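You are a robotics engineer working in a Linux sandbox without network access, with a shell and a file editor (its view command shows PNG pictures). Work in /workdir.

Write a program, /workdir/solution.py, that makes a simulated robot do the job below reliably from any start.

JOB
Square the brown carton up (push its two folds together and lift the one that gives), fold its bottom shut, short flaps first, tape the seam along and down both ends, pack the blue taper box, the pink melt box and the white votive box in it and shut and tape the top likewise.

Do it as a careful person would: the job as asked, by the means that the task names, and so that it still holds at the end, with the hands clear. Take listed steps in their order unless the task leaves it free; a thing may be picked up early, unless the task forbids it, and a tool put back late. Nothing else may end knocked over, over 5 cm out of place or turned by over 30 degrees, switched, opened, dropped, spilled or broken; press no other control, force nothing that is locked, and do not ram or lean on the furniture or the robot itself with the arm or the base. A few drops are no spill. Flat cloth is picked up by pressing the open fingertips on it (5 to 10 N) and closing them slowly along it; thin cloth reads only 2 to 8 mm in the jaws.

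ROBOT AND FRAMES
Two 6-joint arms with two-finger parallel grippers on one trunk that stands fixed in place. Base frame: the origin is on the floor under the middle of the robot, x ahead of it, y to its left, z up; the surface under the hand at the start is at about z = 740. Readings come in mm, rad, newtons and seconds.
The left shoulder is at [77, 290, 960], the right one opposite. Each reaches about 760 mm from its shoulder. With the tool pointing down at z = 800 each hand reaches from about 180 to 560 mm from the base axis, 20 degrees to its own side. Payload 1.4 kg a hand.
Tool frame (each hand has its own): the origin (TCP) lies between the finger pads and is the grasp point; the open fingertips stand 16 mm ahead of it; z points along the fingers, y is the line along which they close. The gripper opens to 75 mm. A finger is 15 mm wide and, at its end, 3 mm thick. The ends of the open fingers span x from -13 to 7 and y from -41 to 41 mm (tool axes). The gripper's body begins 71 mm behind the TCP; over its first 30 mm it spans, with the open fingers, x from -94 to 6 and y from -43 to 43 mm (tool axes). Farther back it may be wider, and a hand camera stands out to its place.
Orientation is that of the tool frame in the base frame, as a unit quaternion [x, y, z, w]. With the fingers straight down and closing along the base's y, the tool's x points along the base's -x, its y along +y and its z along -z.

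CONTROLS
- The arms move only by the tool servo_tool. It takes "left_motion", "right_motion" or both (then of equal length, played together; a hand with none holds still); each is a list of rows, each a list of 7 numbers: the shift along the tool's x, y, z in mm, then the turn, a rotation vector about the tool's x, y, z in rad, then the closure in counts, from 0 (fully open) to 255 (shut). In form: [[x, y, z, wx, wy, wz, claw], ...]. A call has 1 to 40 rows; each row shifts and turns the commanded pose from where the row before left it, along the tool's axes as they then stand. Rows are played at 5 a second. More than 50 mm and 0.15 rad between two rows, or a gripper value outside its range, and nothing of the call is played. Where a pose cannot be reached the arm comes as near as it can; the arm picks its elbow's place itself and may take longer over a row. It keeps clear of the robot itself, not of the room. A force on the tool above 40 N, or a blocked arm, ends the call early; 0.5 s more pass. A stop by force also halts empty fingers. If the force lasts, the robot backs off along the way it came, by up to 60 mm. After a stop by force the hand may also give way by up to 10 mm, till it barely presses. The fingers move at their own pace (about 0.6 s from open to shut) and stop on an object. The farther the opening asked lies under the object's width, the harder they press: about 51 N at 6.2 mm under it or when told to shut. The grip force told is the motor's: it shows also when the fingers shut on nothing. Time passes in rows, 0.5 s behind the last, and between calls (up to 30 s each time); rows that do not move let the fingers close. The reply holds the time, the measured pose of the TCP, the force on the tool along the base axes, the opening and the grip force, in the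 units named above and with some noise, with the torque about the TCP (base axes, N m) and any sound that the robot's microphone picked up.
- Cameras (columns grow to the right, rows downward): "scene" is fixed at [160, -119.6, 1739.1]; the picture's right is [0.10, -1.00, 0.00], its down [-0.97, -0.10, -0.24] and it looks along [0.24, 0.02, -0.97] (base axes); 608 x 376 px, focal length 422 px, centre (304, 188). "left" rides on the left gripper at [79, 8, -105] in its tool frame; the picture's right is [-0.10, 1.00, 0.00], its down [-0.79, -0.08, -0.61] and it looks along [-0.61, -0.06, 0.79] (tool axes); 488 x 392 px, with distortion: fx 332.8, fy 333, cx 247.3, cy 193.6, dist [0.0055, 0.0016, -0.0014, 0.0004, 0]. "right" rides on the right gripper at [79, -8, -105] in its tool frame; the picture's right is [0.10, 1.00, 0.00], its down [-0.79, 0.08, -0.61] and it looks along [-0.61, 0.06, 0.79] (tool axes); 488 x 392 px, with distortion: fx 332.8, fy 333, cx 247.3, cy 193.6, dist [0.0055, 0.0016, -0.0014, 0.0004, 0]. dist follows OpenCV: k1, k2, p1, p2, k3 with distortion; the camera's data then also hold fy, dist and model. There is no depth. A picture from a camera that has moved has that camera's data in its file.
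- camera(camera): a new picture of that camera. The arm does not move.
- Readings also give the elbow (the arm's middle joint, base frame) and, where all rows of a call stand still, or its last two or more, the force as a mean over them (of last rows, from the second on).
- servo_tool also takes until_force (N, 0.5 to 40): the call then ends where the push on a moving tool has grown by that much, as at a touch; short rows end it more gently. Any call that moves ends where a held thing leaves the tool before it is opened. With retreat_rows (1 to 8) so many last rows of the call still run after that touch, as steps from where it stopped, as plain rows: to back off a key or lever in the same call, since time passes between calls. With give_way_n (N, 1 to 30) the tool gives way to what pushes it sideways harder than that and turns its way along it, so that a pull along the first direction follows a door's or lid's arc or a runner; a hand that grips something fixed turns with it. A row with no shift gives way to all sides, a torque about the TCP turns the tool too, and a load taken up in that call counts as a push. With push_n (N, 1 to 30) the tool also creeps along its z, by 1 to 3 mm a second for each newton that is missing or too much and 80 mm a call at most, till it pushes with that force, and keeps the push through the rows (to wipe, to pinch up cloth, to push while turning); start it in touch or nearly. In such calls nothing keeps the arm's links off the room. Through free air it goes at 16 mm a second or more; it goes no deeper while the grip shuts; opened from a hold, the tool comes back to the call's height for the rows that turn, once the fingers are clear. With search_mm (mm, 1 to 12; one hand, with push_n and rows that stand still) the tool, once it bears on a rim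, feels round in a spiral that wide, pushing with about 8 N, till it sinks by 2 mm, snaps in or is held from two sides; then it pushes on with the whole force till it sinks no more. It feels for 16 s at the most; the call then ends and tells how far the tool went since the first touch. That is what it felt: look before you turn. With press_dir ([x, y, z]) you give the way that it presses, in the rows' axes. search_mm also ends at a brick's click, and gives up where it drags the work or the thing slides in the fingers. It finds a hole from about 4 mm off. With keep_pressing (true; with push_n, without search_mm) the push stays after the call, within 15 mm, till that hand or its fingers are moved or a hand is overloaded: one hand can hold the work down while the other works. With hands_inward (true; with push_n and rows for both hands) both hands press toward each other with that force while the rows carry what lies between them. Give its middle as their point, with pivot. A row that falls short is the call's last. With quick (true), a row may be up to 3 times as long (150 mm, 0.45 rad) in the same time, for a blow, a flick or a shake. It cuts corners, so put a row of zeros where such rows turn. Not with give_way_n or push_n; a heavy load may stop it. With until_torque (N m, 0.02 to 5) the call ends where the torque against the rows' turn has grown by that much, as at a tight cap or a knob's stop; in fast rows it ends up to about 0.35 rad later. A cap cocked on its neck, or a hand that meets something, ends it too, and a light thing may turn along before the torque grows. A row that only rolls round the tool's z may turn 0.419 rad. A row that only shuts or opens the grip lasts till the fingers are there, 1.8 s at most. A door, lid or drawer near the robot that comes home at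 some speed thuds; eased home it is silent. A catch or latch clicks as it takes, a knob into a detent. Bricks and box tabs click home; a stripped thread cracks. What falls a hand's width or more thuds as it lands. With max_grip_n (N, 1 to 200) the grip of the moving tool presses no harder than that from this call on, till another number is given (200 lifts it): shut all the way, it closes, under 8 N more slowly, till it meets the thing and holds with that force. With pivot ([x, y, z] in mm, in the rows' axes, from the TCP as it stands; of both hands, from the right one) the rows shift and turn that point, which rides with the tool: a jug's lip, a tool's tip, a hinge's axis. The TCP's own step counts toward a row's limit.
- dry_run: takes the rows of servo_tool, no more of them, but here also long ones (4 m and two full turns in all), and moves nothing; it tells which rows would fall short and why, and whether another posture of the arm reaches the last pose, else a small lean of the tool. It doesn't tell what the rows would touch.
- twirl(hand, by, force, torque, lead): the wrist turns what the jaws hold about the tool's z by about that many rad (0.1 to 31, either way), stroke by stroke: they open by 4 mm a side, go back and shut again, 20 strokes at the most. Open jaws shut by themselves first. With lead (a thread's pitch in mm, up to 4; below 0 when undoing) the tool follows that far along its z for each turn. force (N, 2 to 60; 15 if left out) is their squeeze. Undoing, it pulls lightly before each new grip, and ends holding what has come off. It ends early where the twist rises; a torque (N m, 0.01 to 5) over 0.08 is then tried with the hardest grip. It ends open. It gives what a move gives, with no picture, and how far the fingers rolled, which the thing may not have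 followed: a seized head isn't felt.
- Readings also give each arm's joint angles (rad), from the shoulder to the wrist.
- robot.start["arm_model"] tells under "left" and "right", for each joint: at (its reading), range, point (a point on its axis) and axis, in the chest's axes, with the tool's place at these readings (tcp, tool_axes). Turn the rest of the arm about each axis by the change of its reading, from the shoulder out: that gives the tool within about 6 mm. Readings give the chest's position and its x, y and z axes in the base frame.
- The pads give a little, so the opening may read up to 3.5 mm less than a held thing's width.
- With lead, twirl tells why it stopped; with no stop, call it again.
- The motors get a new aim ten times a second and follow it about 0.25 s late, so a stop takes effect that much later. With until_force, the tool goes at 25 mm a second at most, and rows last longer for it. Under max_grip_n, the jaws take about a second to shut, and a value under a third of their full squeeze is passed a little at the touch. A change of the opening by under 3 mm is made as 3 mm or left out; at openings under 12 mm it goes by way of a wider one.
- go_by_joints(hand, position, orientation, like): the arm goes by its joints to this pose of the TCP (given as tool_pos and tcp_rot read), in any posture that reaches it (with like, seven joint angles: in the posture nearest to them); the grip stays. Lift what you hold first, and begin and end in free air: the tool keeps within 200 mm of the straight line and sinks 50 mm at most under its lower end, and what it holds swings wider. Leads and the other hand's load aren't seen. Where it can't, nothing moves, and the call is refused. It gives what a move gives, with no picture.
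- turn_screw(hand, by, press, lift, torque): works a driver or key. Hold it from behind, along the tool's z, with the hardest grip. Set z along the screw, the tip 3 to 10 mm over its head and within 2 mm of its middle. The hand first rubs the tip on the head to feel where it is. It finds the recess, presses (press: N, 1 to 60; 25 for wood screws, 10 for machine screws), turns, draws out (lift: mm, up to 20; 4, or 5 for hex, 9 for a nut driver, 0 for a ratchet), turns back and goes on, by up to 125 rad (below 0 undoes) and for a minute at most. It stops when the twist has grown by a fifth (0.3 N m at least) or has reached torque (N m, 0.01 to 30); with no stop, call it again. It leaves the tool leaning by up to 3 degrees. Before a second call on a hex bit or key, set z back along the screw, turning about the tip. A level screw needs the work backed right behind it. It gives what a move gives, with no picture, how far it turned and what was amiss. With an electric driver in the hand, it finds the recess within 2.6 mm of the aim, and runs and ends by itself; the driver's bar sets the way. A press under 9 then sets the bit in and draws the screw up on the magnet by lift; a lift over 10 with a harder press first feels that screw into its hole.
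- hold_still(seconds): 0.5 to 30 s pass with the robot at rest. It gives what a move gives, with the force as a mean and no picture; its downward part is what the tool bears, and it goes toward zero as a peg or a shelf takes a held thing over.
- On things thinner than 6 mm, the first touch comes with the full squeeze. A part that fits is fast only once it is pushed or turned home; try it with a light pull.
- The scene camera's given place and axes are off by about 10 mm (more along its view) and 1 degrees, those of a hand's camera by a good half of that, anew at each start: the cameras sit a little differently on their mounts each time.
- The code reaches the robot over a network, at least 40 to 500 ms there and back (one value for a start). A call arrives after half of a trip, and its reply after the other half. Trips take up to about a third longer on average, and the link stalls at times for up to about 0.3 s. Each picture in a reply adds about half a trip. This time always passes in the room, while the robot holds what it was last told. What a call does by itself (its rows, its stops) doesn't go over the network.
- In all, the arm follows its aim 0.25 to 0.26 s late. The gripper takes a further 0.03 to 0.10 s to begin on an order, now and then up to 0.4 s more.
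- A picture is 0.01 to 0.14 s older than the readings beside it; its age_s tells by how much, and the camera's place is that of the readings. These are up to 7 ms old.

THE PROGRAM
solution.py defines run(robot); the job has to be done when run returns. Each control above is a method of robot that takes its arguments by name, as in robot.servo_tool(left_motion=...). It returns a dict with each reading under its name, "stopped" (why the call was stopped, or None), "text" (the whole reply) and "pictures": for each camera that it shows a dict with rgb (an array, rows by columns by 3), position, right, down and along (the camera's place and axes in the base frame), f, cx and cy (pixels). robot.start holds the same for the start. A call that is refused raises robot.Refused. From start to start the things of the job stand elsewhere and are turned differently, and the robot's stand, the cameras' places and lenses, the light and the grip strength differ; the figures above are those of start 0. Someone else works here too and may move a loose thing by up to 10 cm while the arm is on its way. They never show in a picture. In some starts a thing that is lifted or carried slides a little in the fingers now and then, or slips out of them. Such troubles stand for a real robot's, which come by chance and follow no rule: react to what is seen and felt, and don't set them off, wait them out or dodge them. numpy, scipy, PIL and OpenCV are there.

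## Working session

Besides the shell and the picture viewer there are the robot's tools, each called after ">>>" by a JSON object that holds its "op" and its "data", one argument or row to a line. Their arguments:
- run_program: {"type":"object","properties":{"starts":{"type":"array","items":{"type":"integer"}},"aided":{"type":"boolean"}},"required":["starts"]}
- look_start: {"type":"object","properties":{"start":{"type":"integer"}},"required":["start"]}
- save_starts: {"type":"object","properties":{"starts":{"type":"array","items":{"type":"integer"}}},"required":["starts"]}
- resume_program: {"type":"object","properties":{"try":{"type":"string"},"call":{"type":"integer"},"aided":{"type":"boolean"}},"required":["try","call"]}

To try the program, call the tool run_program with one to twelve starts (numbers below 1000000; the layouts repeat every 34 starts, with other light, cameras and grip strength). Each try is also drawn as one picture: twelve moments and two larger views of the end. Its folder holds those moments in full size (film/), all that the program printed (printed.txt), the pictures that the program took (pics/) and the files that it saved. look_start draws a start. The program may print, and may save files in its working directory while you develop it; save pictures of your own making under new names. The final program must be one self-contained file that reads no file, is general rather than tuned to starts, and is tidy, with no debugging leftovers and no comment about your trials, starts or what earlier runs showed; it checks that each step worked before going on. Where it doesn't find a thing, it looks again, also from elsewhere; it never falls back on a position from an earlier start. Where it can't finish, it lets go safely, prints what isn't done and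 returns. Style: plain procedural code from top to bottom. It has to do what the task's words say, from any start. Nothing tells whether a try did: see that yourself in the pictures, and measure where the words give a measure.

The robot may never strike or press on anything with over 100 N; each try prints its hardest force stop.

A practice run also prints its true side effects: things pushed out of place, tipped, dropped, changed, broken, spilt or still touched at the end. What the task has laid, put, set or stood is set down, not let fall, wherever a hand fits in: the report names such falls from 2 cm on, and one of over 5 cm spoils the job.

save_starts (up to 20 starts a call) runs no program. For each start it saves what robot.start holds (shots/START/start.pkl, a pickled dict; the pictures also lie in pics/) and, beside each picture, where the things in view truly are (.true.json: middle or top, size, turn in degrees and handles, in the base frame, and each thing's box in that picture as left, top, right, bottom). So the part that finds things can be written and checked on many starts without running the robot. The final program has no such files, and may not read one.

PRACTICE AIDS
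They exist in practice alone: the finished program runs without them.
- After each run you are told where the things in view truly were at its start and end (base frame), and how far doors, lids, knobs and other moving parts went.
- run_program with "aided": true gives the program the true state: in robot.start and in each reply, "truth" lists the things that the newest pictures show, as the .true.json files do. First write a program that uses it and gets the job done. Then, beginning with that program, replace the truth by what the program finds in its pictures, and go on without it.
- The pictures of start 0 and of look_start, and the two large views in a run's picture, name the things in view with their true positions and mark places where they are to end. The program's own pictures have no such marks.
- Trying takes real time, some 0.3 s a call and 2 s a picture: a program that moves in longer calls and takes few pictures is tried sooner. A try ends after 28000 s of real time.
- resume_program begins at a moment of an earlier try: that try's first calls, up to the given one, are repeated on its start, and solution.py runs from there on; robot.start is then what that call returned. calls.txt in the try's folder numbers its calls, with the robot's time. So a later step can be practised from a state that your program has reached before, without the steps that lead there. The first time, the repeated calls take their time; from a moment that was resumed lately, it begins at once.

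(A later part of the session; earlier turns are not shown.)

```bash
cd /workdir && cat src/dev.py src/dev2.py body_std.py mk.sh mm.sh ed.py pr.sh
```

```text
# ======== dev harness
import pickle, glob, os, json, time, sys, traceback
np.set_printoptions(precision=1, suppress=True, linewidth=170)
DEV = dict(n=0, states={}, truth={}, seen={}, loud=0)
MOCK = os.environ.get('MOCK')
def say(*a, **k): print(*a, **k, file=DEV.setdefault('file', None) or DEV.update(file=open('diag.txt', 'w', 1)) or DEV['file'])
def ints(v): return '(' + ','.join('%d' % round(a) for a in v) + ')'
def where(skip=('play', 'move', 'press_on', 'travel', 'plan', 'where', 'call', 'servo', 'check', 'nearest', 'g', 'at', 'roll', 'fly', 'wedge')):
    f = [f for f in traceback.extract_stack() if f.name not in skip][-1]; return '%s:%d' % (f.name, f.lineno)
def notes(r):
    return ' | '.join(l for l in r['text'].split('\n') if l and not l.startswith(('stops so far', 'left_', 'right_', 'time_s', 'chest', 'left joints', 'right joints', 'truth')))
def _truth(r):
    if isinstance(r.get('truth'), list):
        DEV['seen'] = {t['name']: t for t in r['truth']}; DEV['truth'].update(DEV['seen'])
def keep():
    DEV['states'][DEV['n']] = pickle.dumps((HAND, ROOM, {k: v for k, v in LINK['now'].items() if k not in ('pictures', 'arm_model')}, DEV['truth']))
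def dump():
    keep(); pickle.dump(dict(states=DEV['states'], arm=ARM, log=DEV.get('log'), where=DEV.get('where')), open('states.pkl', 'wb')); pickle.dump(DEV.get('shots', []), open('shots.pkl', 'wb')); json.dump(DEV.get('marks', []), open('marks.json', 'w'))
_call = call
def call(control, **kw):
    r = _call(control, **kw); DEV['n'] += 1; _truth(r); DEV.setdefault('where', {})[DEV['n']] = where()
    if control != 'camera' and notes(r): say('   #%d' % DEV['n'], where(), notes(r)[:200])
    return r
_play = play
def play(ways, *a, **kw):
    try: _play(ways, *a, **kw)
    finally: keep()
    if kw.get('free'): DEV.setdefault('log', []).append((DEV['n'], where(), {h: (place(h) - ways[h][-1][0] - ways[h][-1][1] @ TIP, HAND[h]['load'] is None) for h in ways}))
    if DEV['loud']:
        out = '#%d' % DEV['n']
        for h in ways:
            q, Q = pose(h); p, R = ways[h][-1][:2]
            out += ' %s %s e%s r%s F%s w%.0f' % (h[0].upper(), ints(p + R @ TIP), ints(q + Q @ TIP - p - R @ TIP), ints(np.degrees(rotvec(Q @ R.T))), ints(LINK['now'][h + '_ft_force']), opening(h))
        say(out, end=''); state()
def state(tag=''):
    out = ' ' + (tag and '#%d %ds %s' % (DEV['n'], LINK['now']['time_s'], tag))
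    for k, t in sorted(DEV['seen'].items()):
        if k == 'brown carton': out += ' root%s y%d t%d' % (ints(t['centre']), t['yaw'], t['tilt'])
        elif k.startswith('brown carton') and 'now' in t and abs(t['now']) > 2.5 and 'back wall' not in k: out += ' %s=%d' % (''.join(w[0] for w in k.split()[2:]), t['now'])
        elif 'gun' in k and DEV.get('gun') or ' box' in k and DEV.get('boxes'): out += ' %s%s y%d t%d' % (k[0].upper(), ints(t['centre']), t['yaw'], t['tilt'])
    say(out); keep()
def sig(r): return [round(r['time_s'], 1)] + [round(v) for v in [*r['left_tool_pos'], *r['right_tool_pos']]]
def mark(index, name):
    call('hold_still', seconds=0.5); DEV.setdefault('marks', []).append((index, DEV['n'], sig(LINK['now']))); state('== %d %s [%s]' % (index, name, time.strftime('%H:%M')))
def resume(robot):
    if robot.start.get('time_s', 0) > 0:
        me = np.array(sig(robot.start)); best = None
        for f in sorted(glob.glob('/workdir/runs/*/marks.json'))[-400:]:
            for index, n, s in json.load(open(f)):
                d = np.abs(me - s) @ ([5] + [1] * 6)
                if best is None or d < best[0]: best = d, f.split('/')[-2], index, n
        print('resumed', best); begin(robot, best[1], best[3]); return best[2]
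    begin(robot); return 0
def stages(robot, first=None, last=99, skip=(), after=None, most=99):
    at = resume(robot); at = at if first is None else first; done = True; troubles = []
    for index, (name, tries, step, *remedy) in enumerate(job()):
        if index < at or index in skip: continue
        if index > last: break
        if index > at or not index: mark(index, name)
        def logged():
            try: step()
            except (Trouble, robot.Refused) as e:
                tb = [f for f in traceback.extract_tb(e.__traceback__) if f.name not in ('logged', 'play', 'move', 'press_on', 'servo', 'check', 'plan', 'advance', 'g')]
                say('!! #%d %s: %s' % (DEV['n'], name, str(e)[:70]), ' '.join('%s:%d' % (f.name, f.lineno) for f in tb[-3:])); state(); troubles.append(index); raise
        trouble = attempt(min(tries, most), logged, *remedy); dump()
        if trouble:
            mark(index, 'GAVE UP'); print('GAVE UP at', index, name, trouble, troubles); return
        if after: after(index)
    else: index += 1
    mark(index, 'end'); print('got to', index, 'troubles in', troubles)
def begin(robot, run=None, n=0):
    LINK.update(robot=robot, now=robot.start, heard=''); DEV['n'] = n
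    if run:
        old = pickle.load(open(glob.glob('/workdir/runs/%s*' % run)[0] + '/states.pkl', 'rb'))
        ARM.update(old['arm']); DEV['states'] = {k: v for k, v in old['states'].items() if k <= n}
        if n not in DEV['states']: print('WARNING: state of call', max(DEV['states']))
        hand, room, now, DEV['truth'] = pickle.loads(DEV['states'][max(DEV['states'])]); HAND.update({h: dict(dict(anchored=True), **v) for h, v in hand.items()}); ROOM.update(room)
        if 'left_tool_pos' not in robot.start: LINK['now'] = now
    else: load_arms(robot.start)
    _truth(robot.start)
def run(robot):
    try: body(robot)
    except Exception: print(" <- ".join("%s:%d" % (f.name, f.lineno) for f in traceback.extract_tb(sys.exc_info()[2])[::-1]), repr(sys.exc_info()[1]))
    dump()
def snap(*names):
    for n in names: call('camera', camera=n)
    keep()
def ang(n): return DEV['truth'].get('brown carton ' + n, {}).get('now')
def true_shear(): return ang('left wall') if 'brown carton left wall' in DEV['seen'] else ang('right wall') if 'brown carton right wall' in DEV['seen'] else 180 - (ang('back wall') or 178)
def true_carton():
    t = DEV['truth']['brown carton']; e = heading(t['yaw']); phi = true_shear(); r = vec(*t['centre'])
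    up = r[2] < 830
    d = about(Z, -phi if up else phi) @ e; k = np.cross(Z, e) * (-1 if up else 1)
    c = r + d * 75 + k * 1.75
    yaw = 135 + wrap(t['yaw'] - 135, 180)
    return dict(middle=level(c), yaw=yaw, shear=wrap(bearing(d) - yaw - 90, 180), rim=r[2] + 50.5)
def true_gun():
    t = DEV['truth']['green tape gun']
    return dict(middle=level(vec(*t['centre']) + about(Z, t['yaw']) @ vec(32, 10, 0)), yaw=t['yaw'])
def true_flat():
    t = DEV['truth']['brown carton']
    return dict(middle=level(vec(*t['centre']) + heading(t['yaw']) * 75), yaw=t['yaw'], open=true_shear())
def true_box(name):
    t = [v for k, v in DEV['truth'].items() if k.startswith(name) and k.endswith('box')][0]
    c = level(t['centre']); az = bearing(c - shoulder('left'))
    return dict(name=name, middle=c, yaw=az + 180 + wrap(t['yaw'] - az, 180))
def whole(h,q,gap=None):
    P,r=balls(h,q,gap); pts=forward(h,q)[2]
    return np.vstack([P,[pts[1]+(pts[2]-pts[1])*t for t in (0,0.33,0.66,1)]]),np.r_[r,[50]*4]
def apart(A,B): return (np.linalg.norm(A[0][:,None]-B[0][None],axis=2)-A[1][:,None]-B[1][None]).min()
def margin(h,q):
    rng=ARM[h]['range']; return np.degrees(np.minimum(q-rng[:,0]-[0,0,0.35,0,0,0],rng[:,1]-q)).min()
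def shelf(h,q):
    P,r=balls(h,q); out=np.column_stack([P[:,0]-160,P[:,2]-870])
    return (np.linalg.norm(np.maximum(out,0),axis=1)+np.minimum(out.max(axis=1),0)-r).min()
def peek(hand, target, normal):
    """camera of hand looks at a wall's point from as straight as it can"""
    cam = vec(79, 8 if hand == 'left' else -8, -105); look = unit(vec(-0.45, 0, 0.89))
    for el, az in sorted(product((25, 40, 55, 68), (0, 30, -30, 55, -55)), key=lambda p: -cos(p[0]) * cos(p[1])):
        frm = about(Z, az) @ normal * cos(el) + Z * sin(el); best = None
        for roll, dist in product(range(0, 360, 45), (240,)):
            z = -frm; C = frame(z, np.cross(z, Z) + 1e-3 * X) @ about(Z, roll); R = C @ frame(look, X).T
            p = target + frm * dist - R @ cam; q, miss = inverse(hand, p, R, facing(hand, p), 25)
            if miss < 1 and margin(hand, q) > 4 and clearance(hand, q, 75) > 25 and (best is None or margin(hand, q) > best[0]): best = margin(hand, q), p, R
        if best:
            travel(hand, (*best[1:], 0)); shoot(hand); return say('    peek #%d' % DEV['n'], el, az)
    say('no peek')
def contents():
    c = true_carton(); a, b = sides(c)
    say('    contents', [(k[0], ints(((vec(*t['centre']) - c['middle']) @ a, (vec(*t['centre']) - c['middle']) @ b, t['foot_top_z'][0], t['foot_top_z'][1], wrap(t['yaw'] - c['yaw'], 180), t['tilt']))) for k, t in DEV['seen'].items() if k.endswith(' box')], ints(c['middle'][:2]), '%d' % c['yaw'])
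_shoot = shoot
def shoot(name):
    c = _shoot(name); keep()
    DEV.setdefault('shots', []).append(dict({k: v for k, v in c.items() if k not in ('image', 'tint', 'shown')}, n=DEV['n'], png=cv2.imencode('.png', np.dstack([np.uint8(c['image']), c['shown']]))[1], truth=dict(DEV['truth']), seen=list(DEV['seen']), room=pickle.dumps(ROOM), by=[f.name for f in traceback.extract_stack()][-4:-1]))
    return c
_locate = locate
def locate(*a, **k):
    at, fit = _locate(*a, **k); DEV.setdefault('fits', []).append((at, fit)); return at, fit
def watched(find, tell):
    def g(camera, *a, **k):
        DEV['fits'] = []; found = find(camera, *a, **k); at, fit = max(DEV['fits'], key=lambda f: f[1][2])
        try: text = tell(found, at, *a, **k)
        except Exception as e: text = 'at' + ints(at)
        say('#%d' % DEV['n'], camera['name'][0], find.__name__[5:], 'NOT FOUND' * (not found), text, 'fit' + ints(100 * vec(*fit[:2])))
        return found
    return g
def off(b, t, period=180): return [*(b['middle'] - t['middle'])[:2], wrap(b['yaw'] - t['yaw'], period)]
def tell_box(b, at, name, *a, **k):
    t = true_box(name); return '%s %s err%s' % (name, ints([*t['middle'][:2], t['yaw']]), ints(off(b, t)))
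def tell_flat(b, at, *a, **k):
    t = true_flat(); return '%s err%s' % (ints([*t['middle'][:2], t['yaw'], t['open']]), ints([*off(b, t, 360), b['open'] - t['open']]))
def tell_gun(b, at, *a, **k):
    t = true_gun(); return '%s err%s' % (ints([*t['middle'][:2], t['yaw']]), ints(off(b, t, 360)))
def tell_standing(b, at, *a, **k):
    t = true_carton(); up = b['rim'] < 900
    return ('tape%d ' % (b['tape'] * 100) if b['tape'] > 0.1 else '') + '%s err%s true%s' % (ints([*t['middle'][:2], t['yaw'], t['shear'], t['rim']]), ints([*off(b, t), b['shear'] - t['shear']]), ints([ang('%s %s flap' % (k, 'top' if up else 'bottom')) or 0 for k in ('left', 'right', 'front', 'back')]))
find_box, find_flat, find_lying, find_gun, find_standing = watched(find_box, tell_box), watched(find_flat, tell_flat), watched(find_lying, tell_flat), watched(find_gun, tell_gun), watched(find_standing, tell_standing)

if MOCK:
    say = print
    def leads(hand, q, push): return np.zeros(6), np.full(6, 1e-4)
    _plan=plan
    def plan(ways,*a):
        st=_plan(ways,*a); n=len(next(iter(st.values()))); worst=[1e3,1e3,1e3]
        for i in range(1,n):
            q={h:(st[h][i]['q'] if h in st else HAND[h]['q']) for h in HANDS}
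            worst=np.minimum(worst,[apart(whole('left',q['left']),whole('right',q['right'])),min(shelf(h,q[h]) for h in st),min(margin(h,q[h]) for h in st)])
        miss=max(norm(forward(h,s['q'])[0]-s['goal'][0]) for h in st for s in st[h])
        if worst[0]<25 or worst[1]<10 or worst[2]<3 or miss>2: print('CHECK #%d'%DEV['n'],'apart %d shelf %d margin %d'%tuple(worst),'miss %d'%miss,where())
        return st
    _nearest = nearest
    def nearest(hand, point, R, *a, **k):
        got = _nearest(hand, point, R, *a, **k); d = math.degrees(norm(rotvec(got @ R.T))); w = where(('nearest', 'where', 'at', 'hold', 'touch', '<listcomp>', '<dictcomp>', 'nip', 'on_box')).split(':')[0]
        if w in os.environ.get('DEVS', '').split(): print('MOCK', w, ints(point), ints(np.degrees(rotvec(R.T @ got))))
        DEV.setdefault('dev', {})[w] = max(DEV.get('dev', {}).get(w, 0), round(d)); return got
    def shoot(name): return None
    def make_room(): shove_contents(bring(station(420, -85), 125, 60, 16))
    _roll = call
    def call(*a, **k):
        r = _roll(*a, **k); LINK['heard'] += 'rip'; return r
    def get_bearings(): park()
    def find_flat(camera): return dict(true_flat(), open=2) if 'brown carton' in DEV['truth'] else dict(middle=vec(400 + DX, -200 + DY, TABLE), yaw=-100, open=2)
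    def find_lying(camera, flat): return dict(flat)
    def find_box(camera, name, *a): return dict(ROOM.get(name) or true_box(name))
    DX, DY = float(os.environ['DX']), float(os.environ['DY'])
    def find_gun(camera, *a): return dict(ROOM.get('gun') or dict(name='gun', middle=vec(443 + DX, -480 + DY, TABLE), yaw=6))
    def find_standing(camera, carton): return dict(carton, tape=float(carton['bends'][0] == 90))
    def measure_table(*a):
        return 200 + DX, 259 + DY
    _check = check
    def check(good, complaint): _check(good or 'reach' not in complaint, complaint)
    _grip = grip
    def grip(hand, gap, force=200):
        _grip(hand, gap, force); return 48 if hand == 'left' else 21.5
    def opening(hand): return 30
    _hook = hook_box
    def hook_box(box):
        _hook(box); ROOM[box['name']] = dict(box, middle=box['middle'] + unit(level(shoulder('left')) - box['middle']) * 90)
    _square = square_up
    def square_up(flat): _square(flat); ROOM['flat'] = dict(flat, open=80)
    _stages = stages
    def stages(*a, **k): _stages(*a, **k); print('MOCK deviations', DEV.get('dev'))
def after(index):
    name = job()[index][0]
    if name.startswith('pack') and not MOCK: contents()
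    if name.startswith('tape'):
        with suppress(Trouble):
            c = ROOM['carton']; a, b = sides(c); top = top_of(c)
            peek('left', top + a * 108 - Z * 25, a); park('left')
            peek('right', top - a * 108 - Z * 25, -a); park('right')
def body(robot):
    DEV['gun'] = 0; DEV['boxes'] = 0
    stages(robot, after=after)
cat src/a_motion.py src/b_*.py src/c_steps.py src/d_*.py src/dev.py src/dev2.py body.py > solution.py && if [ -n "$1" ]; then python mock.py "$@" | grep -E 'MOCK|Trouble|Error|CHECK|!!|GAVE' | cut -c1-${W:-260} | tail -${T:-24}; fi
sh mk.sh; for s in "$@"; do (python mock.py $s | grep -E 'MOCK|Trouble|Error|CHECK|!!|GAVE' | grep -vE "apart 2[0-4] .*tape_seam|margin [-]?[0-3] miss 0" | cut -c1-330 | uniq -f2 > /tmp/m$s.txt) & done; wait; for s in "$@"; do echo "-- $s"; cat /tmp/m$s.txt; done
def sub(f,a,b,n=1):
    s=open(f).read(); assert s.count(a)>=1,(f,a); open(f,'w').write(s.replace(a,b,n))
def between(f,a,b,new):
    s=open(f).read(); i=s.index(a); j=s.index(b,i); open(f,'w').write(s[:i]+new+s[j:])
A='src/a_motion.py'; V='src/b_vision.py'; V2='src/b_vision2.py'; W='src/b_vision3.py'; C='src/c_steps.py'; D='src/d_job.py'
for d in $(ls -d runs/$1 2>/dev/null || ls -d runs/$1*); do echo "--- $d"; cat $d/diag.txt $d/printed.txt | sed -E 's/ [bflr]bf=(89|90)//g; s/ [lr]w=(89|90)//g; s/ t90//g; s/ t0//g; s/ \(the readings are from after the stop\)//; s/; the commanded pose is now the measured one//' | grep -E "${G:-.}" | grep -vE "${V:-^$}" | cut -c1-${W:-170}; done
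```

```bash
cd /workdir && cat src/c_steps.py
```

```text
# ---------------------------------------------------------------- the flat carton

def drag_flat(flat, middle, yaw):
    """Slides the flat carton with a fingertip of each hand pressing on it."""
    def spot(hand, share):
        turned = flat['yaw'] + wrap(yaw - flat['yaw']) * share
        return flat['middle'] + (middle - flat['middle']) * share + about(Z, turned) @ spots[hand]

    def touch(hand, share, height, force=None, offset=0):
        point = spot(hand, share) + Z * height + offset
        out = heading(bearing(point - shoulder(hand)))
        return way(point, nearest(hand, point, frame(-Z, -out)), force, 0)

    halfway = about(Z, -(flat['yaw'] + wrap(yaw - flat['yaw']) / 2))
    nearer = np.clip(min(flat['middle'][0], middle[0]) - 370, 0, 50)
    spots = {hand: np.clip(halfway @ vec(-nearer, side, 0), (-150, -100, 0), (150, 100, 0)) for hand, side in zip(HANDS, (125, -125))}
    for hand in HANDS:
        travel(hand, touch(hand, 0, 50))
    move({hand: [touch(hand, 0, 14)] for hand in HANDS})
    play({hand: [touch(hand, 0, 9, -Z * 3), touch(hand, 0, 9, -Z * 8)] for hand in HANDS}, shift=5)
    lag = {hand: level(place(hand)) - level(spot(hand, 0)) for hand in HANDS}
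    for shares in ((0.25, 0.5), (0.75, 1), (1,), (1,)):
        missing = {hand: level(spot(hand, shares[-1]) + lag[hand]) - level(place(hand)) for hand in HANDS}
        if shares == (1,) and max(map(norm, missing.values())) < 8:
            break
        for hand in HANDS:
            adopt(hand, [Z])
        play({hand: [touch(hand, share, 9, unit(missing[hand]) * 2.5 - Z * 8, lag[hand]) for share in shares]
              for hand in HANDS}, shift=12)
    for hand in HANDS:
        adopt(hand, [Z])
    tips = {hand: place(hand) + Z * 45 for hand in HANDS}
    play({hand: [way(tips[hand], nearest(hand, tips[hand], pose(hand)[1]))] for hand in HANDS}, shift=15)


def pin_lower_layer(flat):
    """Stands the left fingertip on the lower flap, where it outreaches the upper one or that has risen from it."""
    right, ahead = heading(flat['yaw']), heading(flat['yaw'] + 90)
    tilt = 38 if flat['open'] > 17 else 30
    pin = frame(right * sin(14) - Z * cos(tilt) + ahead * sin(tilt), ahead * 0.42 - right)
    edge = flat['middle'] - right * 60 - ahead * (DEPTH / 2 + FLAP)
    if flat['open'] > 17:
        seat = edge + ahead * 13 + Z * BOARD
        travel('left', way(edge - ahead * 25 + Z * 50, pin, gap=0))
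        move(dict(left=[way(edge + ahead * 6 + Z * 20, pin)]))
        play(dict(left=[way(seat, pin, -Z * force) for force in (2, 7, 14)]), shift=6)
        return seat, pin

    spot, foot = flat['middle'] - right * 50 + ahead * 45, edge - ahead * 20
    down = nearest('right', spot + Z * 75, frame(-Z - right * 0.45, right))
    travel('left', way(foot + Z * 50, pin, gap=0))
    travel('right', way(spot + Z * 75, down, gap=0))
    move(dict(left=[way(foot + Z * 14, pin)], right=[way(spot + Z * 18, down)]))
    play(dict(left=[way(foot, pin, -Z * force) for force in (0, 4, 10)],
              right=[way(spot + Z * 9, down, -Z * force) for force in (3, 10, 19)]), shift=5)
    edge[2], height = place('left')[2], 8
    for _ in range(4):
        move(dict(left=[way(edge - ahead * back + Z * height, pin) for back in (18, 13)]), shift=6)
        press_on(dict(left=[way(edge - ahead * 7 + Z * height, pin)]), shift=3)
        play(dict(left=[way(edge + ahead * 11 + Z * height, pin)]), shift=2.5)
        seat = edge + ahead * ((place('left') - edge) @ ahead + 7) + Z * 4
        play(dict(left=[way(seat, pin, ahead * push - Z * force) for push, force in ((2, 3), (3, 7), (2.5, 13))]), shift=3)
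        level_found = place('left')[2] - edge[2]
        if 0.85 < level_found < 6:
            lift_off('right', 40)
            return seat, pin
        height += -3 if level_found > 4 else 2
        move(dict(left=[way(place('left') + Z * 3 - ahead * 3, pin), way(edge - ahead * 22 + Z * 14, pin)]), shift=6)
    raise Trouble('the fingertip missed the lower flap')


def square_up(flat):
    """Holds the lower layer down with a fingertip, pushes the far fold toward the other and lifts it."""
    right, ahead = heading(flat['yaw']), heading(flat['yaw'] + 90)
    crease = flat['middle'] + right * 35

    def fold(angle, force=0.0, out=0, up=0):
        radius = np.interp(angle, [0, 15, 45], [148, 148, 132]) + out
        lean = np.interp(angle, [0, 15, 60], [25, 25, 50])
        point = crease + right * radius * cos(angle) + Z * (radius * sin(angle) + up)
        R = frame(-right * sin(lean) - Z * cos(lean), -ahead) @ about(Z, np.interp(angle, [75, 120], [0, -35]))
        return way(point - ahead * np.interp(angle, [15, 90], [55, 62]), R, -right * force, 0)

    def hold(angle):
        return way(seat, pin, ahead * 1.5 + right * min(angle / 15, 3) - Z * min(14 + angle / 6, 19))

    seat, pin = pin_lower_layer(flat)
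    foot, reached = place('left'), flat['open'] - 4 if flat['open'] > 17 else 0
    travel('right', fold(reached, out=22, up=45))
    move(dict(right=[fold(reached, out=22, up=0 if reached else 12)]))
    if not reached:
        play(dict(right=[fold(0, out=20, up=-2)]), shift=8)
        play(dict(right=[fold(0, 2, out=-4), fold(0, 4, out=-4)]), shift=6)
        crease = crease + right * ((place('right') - crease) @ right - 148)
        adopt('right', [right, Z])
        play(dict(right=[fold(*step) for step in ((0, 4.5), (4, 4.5), (8, 4.5), (16, 4))]), shift=6)
    for stage in ((25, 35), (45, 55), (65, 75), (85, 95), (105, 115, 125), (135, 143, 150)):
        angles = [angle for angle in stage if angle > reached]
        if angles and place('left')[2] > foot[2] - 3.5 and norm(place('left') - foot) < 25:
            play(dict(right=[fold(angle, np.interp(angle, [25, 45], [3, 1.5])) for angle in angles],
                      left=[hold(angle) for angle in angles]), shift=7, rest=0)
            reached = angles[-1]
    play(dict(right=[fold(angle) for angle in np.arange(reached, reached / 3 - 1, -10)]), shift=15)
    p, R = pose('right')
    move(dict(right=[(p + right * out + Z * up, R) for out, up in ((20, 10), (40, 30), (60, 60))]), rest=0)
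    p, R = pose('left')
    move(dict(left=[(p + Z * 12, R), (p + Z * 28 - ahead * 22, R), (p + Z * 90 - ahead * 28 - right * 60, R)]), rest=0)


def stand_up(flat, middle, yaw):
    """Takes the squared carton by the edge of its upper flap and stands it with that flap on top."""
    def hold(crease, azimuth, pitch, back=0, gap=None):
        down, side = heading(azimuth) * cos(pitch) - Z * sin(pitch), heading(azimuth - 90)
        fingers = down * cos(30) - side * sin(30)
        return way(crease - down * 42 + side * 15 - fingers * back, frame(fingers, side), gap=gap, on=TCP)

    first, last, tall = flat['yaw'] + 90, yaw + 90, DEPTH + FLAP
    start = (flat['middle'] + heading(flat['yaw']) * WIDTH * (cos(flat['open']) - 0.5) - heading(first) * DEPTH / 2
             + Z * (5 + WIDTH * sin(flat['open'])))
    end = middle + Z * tall + heading(last) * (WIDTH / 2 + 2)
    travel('right', hold(start + Z * 10, first, 26, 105, 75))
    move(dict(right=[hold(start - Z * 20, first, 26, 70)]))
    move(dict(right=[hold(start - Z * 16, first, 26, 40), hold(start - Z * 8, first, 26)]))
    play(dict(right=[hold(start - Z * 4, first, 26, gap=37), hold(start, first, 26, gap=0)]), rest=4, max_grip_n=200)
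    if opening('right') < 1:
        move(dict(right=[hold(start, first, 26, 105, 50)]))
        raise Trouble('the flap was missed')
    stations = (0.05, 40, 225), (0.2, 60, 248), (0.4, 85, tall + 49), (0.6, 96, tall + 24), (1, 96, tall + 14)
    play(dict(right=[hold(level(start + (end - start) * share) + Z * height, first + wrap(last - first) * share, pitch)
                     for share, pitch, height in stations]), shift=20)
    play(dict(right=[hold(end, last, 92)]), shift=8)
    grip('right', 45)
    lift_off('right', 75)


# ---------------------------------------------------------------- the standing carton

RAMP = vec(-25, 0, -3)    # on the sloping back of the shut fingers
HOLLOW = vec(-58, 0, -42)   # farther up, where that back is hollow


def sides(carton):
    """Directions toward the standing carton's near end and toward its near side."""
    return heading(carton['yaw']), heading(carton['yaw'] + 90)


def top_of(carton):
    return vec(*carton['middle'][:2], carton['rim'])


def hinge(carton, name):
    """The point of an upper flap's crease at which it is worked, and the way in which the flap folds."""
    along, across = sides(carton)
    sign = 1 if name.startswith('near') else -1
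    if name.endswith('end'):
        return top_of(carton) + along * sign * LENGTH / 2 - Z * BOARD, -sign * heading(carton['yaw'] + carton['shear'])
    return top_of(carton) + heading(carton['yaw'] + 90 + carton['shear']) * sign * WIDTH / 2 + along * 25, -sign * across


def carry(carton, middle, yaw):
    """Slides the open carton to another place, holding it by its near long flap."""
    def hold(share, up=0, gap=None):
        turned = carton['yaw'] + wrap(yaw - carton['yaw']) * share
        point = top_of(carton) + (middle - carton['middle']) * share + heading(turned + 90) * (WIDTH / 2 + 2) + Z * (48 + up)
        return way(point, nearest('right', point, frame(-Z, camera * heading(turned)), TCP), gap=gap, on=TCP)

    camera = np.sign(heading(carton['yaw'] + wrap(yaw - carton['yaw']) / 2) @ (shoulder('right') - middle))
    travel('right', hold(0, 65, 56))
    move(dict(right=[hold(0)]))
    check(grip('right', 0) > 1, 'the flap was missed')
    move(dict(right=[hold(share, 2) for share in (0.25, 0.5, 0.75, 1)]), shift=15)
    press_on(dict(right=[hold(1, 2)]))
    grip('right', 40)
    lift_off('right', 75)


def nip(point, yaw, tilt, roll, gap, out=0, force=0, lift=0):
    """Waypoints for both hands with their fingertips on the carton's long walls, on either side of a point."""
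    along, ways = heading(yaw), {}
    for hand, outward in (('left', np.cross(along, Z)), ('right', np.cross(Z, along))):
        tip = point + outward * (WIDTH / 2 + BOARD + 3 + out)
        R = frame(-outward * cos(tilt) - Z * sin(tilt), Z * sin(roll) + along * cos(roll))
        ways[hand] = [way(tip, nearest(hand, tip, R, weights=(1, 1, 0.2), margin=6), Z * lift - outward * force, gap)]
    return ways


def align(carton, middle, yaw):
    """Slides and turns the closed carton between the open fingers of both hands."""
    start, end = carton['middle'] + Z * 115, middle + Z * 115
    for hand in HANDS:
        travel(hand, nip(start + Z * 25, carton['yaw'], 30, 90, 60, 40)[hand][0])
    move(nip(start, carton['yaw'], 30, 90, 60, 12))
    for turned, shifted in ((0, 0), (0.33, 0), (0.67, 0), (1, 0.2), (1, 1)):
        play(nip(start + (end - start) * shifted, carton['yaw'] + (yaw - carton['yaw']) * turned, 30, 90, 60, 0, 5), shift=10, rest=0)
    play(nip(end, yaw, 30, 90, 60), shift=5)
    move(nip(end + Z * 10, yaw, 30, 90, 60, 40))


def turn_over(carton):
    """Nips the carton near its middle of mass, lifts it, rolls it over and sets it down."""
    def at(up, tilt, roll, out=0, force=0):
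        return nip(carton['middle'] + Z * up, carton['yaw'], tilt, roll, 0, out, force, 0.7 * (up > 110 and force > 0))

    for hand in HANDS:
        travel(hand, at(140, 18, -98, 45)[hand][0])
    move(at(102, 13, -98, 10))
    for force in (2, 13):
        play(at(102, 13, -98, 0, force), shift=5)
    for step in ((135, 11, -98), (168, 9, -90), (168, 9, -45), (168, 9, 0), (160, 9, 40), (135, 10, 60), (110, 12, 66), (92, 14, 70)):
        play(at(*step, 0, 13), shift=8, turn=0.08, rest=0)
    play(at(84, 21, 72, 0, 6), shift=5)
    move(at(90, 24, 72, 12), shift=5)
    move(at(125, 26, 72, 45), shift=15)


def flap_edge(crease, inward, angle):
    """The outer edge of a flap that is bent in by an angle."""
    return crease + inward * (76 * sin(angle) - 2 * cos(angle)) + Z * (76 * cos(angle) + 2 * sin(angle))


def stroke(hand, inward, point, tilt, force=None, on=RAMP):
    """A waypoint with the back of the shut fingers over a flap, and their tips toward its crease."""
    return way(point, nearest(hand, point, frame(-Z * cos(tilt) - inward * sin(tilt), -inward), on), force, 0, on)


def fold_flap(hand, carton, name):
    """Presses a standing flap over by its edge with the sloping back of the fingers, then flat with their tips."""
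    crease, inward = hinge(carton, name)
    at, edge = partial(stroke, hand, inward), partial(flap_edge, crease, inward)
    tilt = 37 if name.endswith('end') else 33
    travel(hand, at(edge(0) - inward * 8 + Z * 34, tilt))
    move({hand: [at(edge(0) - inward * 8 + Z * 10, tilt)]})
    for angle, push, press in ((0, 1, 4), (14, 2, 8), (28, 2, 8), (42, 2, 8), (56, 1, 8), (70, 0, 9)):
        press_on({hand: [at(edge(angle), tilt, inward * push - Z * press)]}, shift=8)
    check(place(hand)[2] < crease[2] + 56, 'the flap at the %s did not give' % name)
    tip, presses = vec(*place(hand)[:2], crease[2]), ()
    if name.endswith('end'):
        presses = (8, 5, 0, 10), (0, 11, 0, 11), (-10, 17, 0, 10), (-16, 22, 0, 8)
    elif name == 'near side':
        tip, presses = crease + inward * 46, ((16, 6, 3, 9), (4, 12, 1.5, 11), (0, 16, 0, 12))
    for up, lean, push, press in presses:
        adopt(hand, [Z])
        play({hand: [at(tip + Z * up, tilt - lean, inward * push - Z * press, TIP)]}, shift=8)
    rise = ((15, 5, 20, -Z * 2), (45, 12, 20, None)) if presses else ((35, 10, 30, -Z * 2), (65, 20, 25, None))
    move({hand: [at(tip + Z * up - inward * back, lean, force, TIP) for up, back, lean, force in (*rise, (105, 18, 15, None))]},
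         shift=10, rest=0)


def flatten_flap(carton, name):
    """Presses a half-folded long flap flat by its edge, so that it springs back less."""
    crease, inward = hinge(carton, name)

    def at(angle, tilt, press=0, up=0):
        return stroke('left', inward, flap_edge(crease, inward, angle) + Z * up, tilt, -Z * press, HOLLOW)

    travel('left', at(35, 32, up=45))
    move(dict(left=[at(35, 32, up=10)]))
    for station in ((40, 33, 3), (55, 35, 6), (70, 38, 8), (82, 41, 9), (90, 44, 9)):
        press_on(dict(left=[at(*station)]), shift=8)
    reached = place('left', HOLLOW)[2] - crease[2]
    move(dict(left=[at(70, 38, 3), at(50, 34), at(45, 30, up=55)]), shift=10, rest=0)
    check(reached < 25, 'the flap at the %s did not give' % name)


def splay_flap(hand, carton, name):
    """Bends a standing long flap outward, so that it does not lean into the way of the short ones."""
    crease, inward = hinge(carton, name)
    along = sides(carton)[0]

    def at(angle, radius=48, press=0, gap=None):
        up = Z * cos(angle) - inward * sin(angle)
        point = crease - inward * 2 + up * radius
        R = frame(-up, along * np.sign(along @ (shoulder(hand) - crease)))
        return way(point, nearest(hand, point, R, TCP), -Z * press, gap, TCP)

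    travel(hand, at(0, 113, gap=56))
    move({hand: [at(0)]})
    check(grip(hand, 0) > 1, 'the flap was missed')
    play({hand: [at(angle, press=press) for angle, press in ((0, 4), (12, 5), (24, 5), (33, 5), (20, 4), (4, 0))]}, shift=8)
    grip(hand, 40)
    lift_off(hand, 75)


def crease_flap(carton, name):
    """Squeezes a half-folded short flap toward the inside of its wall, so that it stays down."""
    crease, inward = hinge(carton, name)
    across = unit(np.cross(Z, inward))
    across = across * np.sign(across @ sides(carton)[1])

    def at(outer, gap, up, press=0):
        point = crease + inward * (gap / 2 - outer) + across * 42 + Z * up
        return way(point, nearest('right', point, frame(across * 0.08 - Z, across)), -Z * press, gap)

    travel('right', at(15, 58, 95))
    move(dict(right=[at(15, 58, 50)]))
    for outer, gap, up, press in ((15, 58, 28, 2), (15, 58, 8, 6), (14, 57, -12, 7), (9, 50, -30, 6), (6, 44, -44, 4)):
        wedge('right', at(outer, gap, up, press), [Z])
        check(place('right')[2] < crease[2] + up + 22, 'the fingers did not get astride the wall')
    for gap in (34, 24):
        wedge('right', at(5, gap, -46, 3), [Z], rest=3, max_grip_n=25)
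    squeezed = opening('right')
    for station in ((6, 36, -44, 2), (8, 44, -30, 1), (10, 50, -10), (12, 52, 30), (12, 52, 100)):
        wedge('right', at(*station), [Z], rest=0, free=True)
    check(squeezed < 41, 'the flap at the %s did not give' % name)


def shove_contents(carton):
    """Spreads the fingers between the far end and the upper boxes, which moves these under the near flap."""
    crease, inward = hinge(carton, 'far end')
    across = sides(carton)[1]

    def at(inside, height, lean, gap=0, push=0):
        point = level(crease + inward * inside + across * 34) + Z * height
        R = frame(across * 0.08 - Z * cos(lean) - inward * sin(lean), across)
        return way(point, nearest('right', point, R), inward * push, gap)

    travel('right', at(45, 200, 15))
    move(dict(right=[at(30, 140, 25), at(12, 95, 28)]))
    move(dict(right=[at(7, 70, 28), at(7, 52, 28)]))
    check(place('right')[2] < TABLE + 63, 'the fingers did not get behind the boxes')
    for step in ((16, 54, 24, 20, 1), (26, 58, 22, 45, 1), (40, 62, 20, 75, 1), (62, 62, 3, 68, 2)):
        press_on(dict(right=[at(*step)]), shift=6, rest=2)
    move(dict(right=[at(58, 75, 4, 20), at(55, 130, 5, 0), at(55, 200, 5)]), shift=15)


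def hold_shut(carton, taped):
    """Presses both long flaps flat with the left fingers astride the seam, and keeps them so."""
    along = sides(carton)[0]
    point = top_of(carton) + along * 55
    R = frame(-along * sin(35) - Z * cos(35), along)
    travel('left', way(point + Z * 100, R, gap=40 if taped else 75))
    move(dict(left=[way(point + Z * (14 if taped else 55), R)]))
    closing = ((4, 40, 4), (4, 40, 10)) if taped else ((38, 75, 3), (28, 64, 8), (18, 46, 12), (8, 40, 13))
    for height, gap, force in (*closing, (4, 40, 15)):
        wedge('left', way(point + Z * height, R, -Z * force, gap), rest=2)
    check(abs(place('left')[2] - point[2] - 4) < 14, 'the long flaps did not close')


# ---------------------------------------------------------------- the boxes

WEIGHTS = dict(blue=1.5, pink=1.2, white=1.5)


def on_box(box, grasp, up=0.0, gap=None):
    """The left fingers astride a box; the grasp gives their place along it, their height and their tilt."""
    ahead, height, pitch = grasp
    along = heading(box['yaw'])
    point = box['middle'] + along * ahead + Z * (height + up)
    R = frame(along * sin(pitch) - Z * cos(pitch), along)
    return way(point, nearest('left', point, R, weights=(1.5, 0.5, 1.5), margin=5), gap=gap)


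def within_reach(box):
    return on_box(box, (0, 10, 0), 30)[1][2, 2] < -cos(7)


def hook_box(box):
    """Draws a box nearer with the fingertips behind its far side."""
    length, width, height = SIZES[box['name']]
    base = level(shoulder('left'))
    out = unit(box['middle'] - base)
    along, across = (v * np.sign(v @ out) for v in (heading(box['yaw']), heading(box['yaw'] + 90)))
    home = unit(vec(ROOM['front'] + 100, ROOM['left'] - 170, TABLE) - box['middle'])
    if along @ home < -cos(25) and norm(box['middle'] + along * length / 2 - base) < 665:
        spot, pull = box['middle'] + along * (length / 2 + 20), -along
    else:
        spots = [box['middle'] - along * back + across * (width / 2 + 20) for back in np.linspace(0, length / 2 - 16, 5)]
        spot = min(spots, key=lambda spot: max(norm(spot - base), 705))
        pull = unit(home - across)

    def at(pulled, up):
        point = spot + pull * pulled + Z * up
        return way(point, nearest('left', point, frame(-Z, np.cross(out, Z)), weights=(0.25, 0.25, 0.5), margin=14), gap=0)

    far = np.clip(norm(box['middle'] - base) - 465, 80, 130)
    travel('left', at(10, height + 45))
    move(dict(left=[at(0, height + 12), at(0, height - 14), at(far / 2, height - 15), at(far, height - 16),
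                    at(far - 8, height + 10), at(far - 5, height + 60)]), shift=12)


def take_box(name, ahead=0, pitch=0, depth=20):
    """Picks a box up from the table and gives the grasp; it looks again and draws the box nearer as it has to."""
    length, width, height = SIZES[name]
    grasp = ahead, max(height - depth, 9), pitch
    for _ in range(12):
        box, seen = ROOM[name], None
        if within_reach(box):
            travel('left', on_box(box, (60, height + 80, 0), gap=75))
            seen = find_box(shoot('left'), name, box['middle'], 110)
        else:
            hook_box(box)
        ROOM[name] = seen or seek_box(name)
        if not seen or norm(seen['middle'] - box['middle']) > 25:
            continue
        travel('left', on_box(seen, grasp, 45, min(75, width + 22)))
        move(dict(left=[on_box(seen, grasp)]), shift=15)
        if abs(grip('left', 0, 25) - width) < 6:
            (p, R), along = pose('left'), heading(seen['yaw'])
            inside = [(*(R.T @ (seen['middle'] + along * share * (length / 2 - 22) + Z * height / 2 - p)), 32) for share in (-1, 0, 1)]
            tip = place('left') - seen['middle']
            taken = tip @ along, tip[2], math.degrees(math.asin(R[:, 2] @ along))
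            HAND['left'].update(load=(Z * WEIGHTS[name], np.array(inside[1][:3])), held=inside, taken=(seen, taken))
            move(dict(left=[on_box(seen, taken, 70)]), shift=15)
            return taken
        let_go('left', 75)
        lift_off('left', 70)
    raise Trouble('the %s box could not be picked up' % name)


def lay_box(box, grasp):
    travel('left', on_box(box, grasp, 60))
    move(dict(left=[on_box(box, grasp, 12), on_box(box, grasp, -1)]), shift=12)
    let_go('left', SIZES[box['name']][1] + 10)
    ROOM[box['name']] = box
    move(dict(left=[on_box(box, grasp, 65)]))


def lower_box(box, grasp, rim, slide):
    """Lowers the held box into the carton and slides it from there to its place."""
    start = dict(box, middle=box['middle'] - slide)
    clear = rim + FLAP + 20 - box['middle'][2]
    travel('left', on_box(start, grasp, clear))
    for up in np.linspace(clear, 6, 4)[1:]:
        move(dict(left=[on_box(start, grasp, up)]), shift=12)
        check((place('left') - start['middle'])[2] < grasp[1] + up + 15, 'the %s box caught on something' % box['name'])
    for _ in range(4):
        if (on_box(box, grasp)[0] - pose('left')[0]) @ slide > 2.5 * norm(slide):
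            press_on(dict(left=[on_box(box, grasp, 5)]), shift=6)
    move(dict(left=[on_box(box, grasp, -1)]), shift=8)
    let_go('left', SIZES[box['name']][1] + 10)
    move(dict(left=[on_box(box, grasp, up) for up in np.linspace(0, clear, 5)[1:]]), shift=15, rest=0)


# ---------------------------------------------------------------- the tape gun
# Its frame: origin in the roller, x along the handle toward the roller, y toward the roll of tape.

HUB = vec(-109, 62, -29)                                                      # on the table under the roll's middle
GUN = ((-280, 35, 22), (-109, 62, 60), (-50, 20, 32), (0, 0, 28))             # balls that fill it
TO_SHIFT = vec(-205, 35, 0), frame(X * sin(18) - Z * cos(18), -X)             # grasps: the tool's place and axes
TO_TAPE = vec(-210, 35, 6), frame(X * sin(20) - Z * cos(20), X)


def on_gun(gun, grasp, back=0, up=0, gap=None):
    axes = about(Z, gun['yaw'])
    R = axes @ grasp[1]
    return way(gun['middle'] + axes @ (grasp[0] - HUB) - R[:, 2] * back + Z * up, R, gap=gap, on=TCP)


def take_gun(gun, grasp, rise):
    travel('right', on_gun(gun, grasp, 85, gap=60))
    move(dict(right=[on_gun(gun, grasp)]))
    check(abs(grip('right', 0) - 21.5) < 5, "the tape gun's handle was missed")
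    inside = [(*(grasp[1].T @ (vec(x, y, 0) - grasp[0])), r) for x, y, r in GUN]
    HAND['right'].update(load=(Z * 4, np.array(inside[1][:3])), held=inside, taken=(gun, grasp))
    play(dict(right=[on_gun(gun, grasp, up=rise)]))


def lay_gun(gun, grasp):
    move(dict(right=[on_gun(gun, grasp, up=15)]))
    HAND['right'].update(load=None, held=[])
    play(dict(right=[on_gun(gun, grasp)]), shift=6)
    let_go('right', 60)
    ROOM['gun'] = dict(gun, name='gun')
    move(dict(right=[on_gun(gun, grasp, 90)]))


def steady(carton):
    """Moves the left hand from the seam onto the far long flap, where it holds the carton down."""
    along, across = sides(carton)
    point, R = place('left'), pose('left')[1]
    move(dict(left=[way(point, R), way(point + Z * 25 + along * 10, R, gap=0)]), shift=10)
    point = top_of(carton) + Z * BOARD / 2 + along * 45 - across * 58
    R = nearest('left', point, frame(-0.45 * along + 0.5 * across - 0.7 * Z, along))
    move(dict(left=[way(point + Z * 25, R), way(point + Z * 6, R)]))
    play(dict(left=[way(point, R, -Z * 4)]))
    adopt('left', [Z])
    play(dict(left=[way(point, R, -Z * force) for force in (9, 14, 18)]))


def tape_seam(carton):
    """Rolls tape up the far end, along the seam and down the near end, and cuts it. True if it ran in one piece."""
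    along = sides(carton)[0]
    top = top_of(carton) + Z * BOARD / 2
    roller, deck = TO_TAPE[1].T @ -TO_TAPE[0], 12.5
    wall = LENGTH / 2 + BOARD + deck

    def at(ahead, up, slope, push=0.0, press=0.0):
        nose = -(along * cos(slope) + Z * sin(slope))
        R = frame(np.cross(nose, Z * cos(slope) - along * sin(slope)), nose) @ TO_TAPE[1]
        return way(top + along * ahead + Z * up, R, along * push - Z * press, on=roller)

    def roll(*stations):
        LINK['heard'] = ''
        for station in stations:
            adopt('right', [along, Z], roller)
            play(dict(right=[at(*station)]), shift=6, turn=0.05)
        return LINK['heard']

    def fly(*stations):
        move(dict(right=[at(*station) for station in stations]), shift=8)

    def reached(direction):
        return (place('right', roller) - top) @ direction

    arch('right', at(-wall - 54, -45, 86), roller, 45)
    fly((-wall - 25, -55, 86))
    roll((-wall, -55, 86, 1), (-wall, -55, 86, 3.5))
    shift = along * (reached(along) + wall - 2)
    top = top + shift
    for force in (4.5, 5.5, 6.5):
        if 'rip' in roll((-wall, -55, 86, force)):
            break
    force += 0.5
    legs = [roll((-wall, -35, 86, force, -1), (-wall, -18, 84, force, -1))]
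    if 'rip' not in legs[0]:
        fly((-wall - 30, -18, 84), (-wall - 45, 60, 84))
        raise Trouble('the tape did not stick')
    for up in range(-8, 35, 7):
        if reached(along) < -wall + 10:
            legs[0] += roll((-wall, up, 80, force - 1, -1))
    landing = max(reached(along), -92)
    fly((reached(along), reached(Z) + 6, 78), (landing, deck + 8, 77))
    legs.append(roll((landing, deck, 76, 0, 2), (landing, deck, 76, 0, 4)))
    top = top + Z * (reached(Z) - deck)
    legs[1] += roll((landing, deck, 76, 0, force), (-62, deck, 78, 1, force), (-40, deck, 78, 1, force))
    steady(carton)
    for ahead, slope in ((-15, 75), (15, 68), (45, 55), (65, 45), (78, 38)):
        legs[1] += roll((ahead, deck, slope, 0, force))
        top = top + Z * (reached(Z) - deck + 2) * 0.7
    top = top - shift * 0.35
    for ahead in (86, 93, 99, 105):
        if reached(along) < 93:
            legs[1] += roll((ahead, deck, 36, 0, force + 1))
    roll((96, deck + 3, 36))
    fly((96, deck + 6, 36), (wall + 12, deck + 4, 34), (wall + 12, -12, 34))
    legs.append(roll((wall, -12, 34, -1.5), (wall, -12, 34, -3.5)))
    top = top + along * (reached(along) - wall + 2)
    legs[2] += roll((wall, -12, 34, -force - 0.5), (wall, -32, 34, -force - 0.5, 1))
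    roll((wall, -52, 34, -force, 1), (wall, -52, 48, -3), (wall + 20, -52, 50))
    fly((wall + 20, 50, 50))
    move(dict(right=[at(wall + 45, 50, 50), at(wall + 45, 150, 50)]), shift=15)
    lift_off('left', 60)
    return all('rip' in heard and 'snap' not in heard for heard in legs)
```

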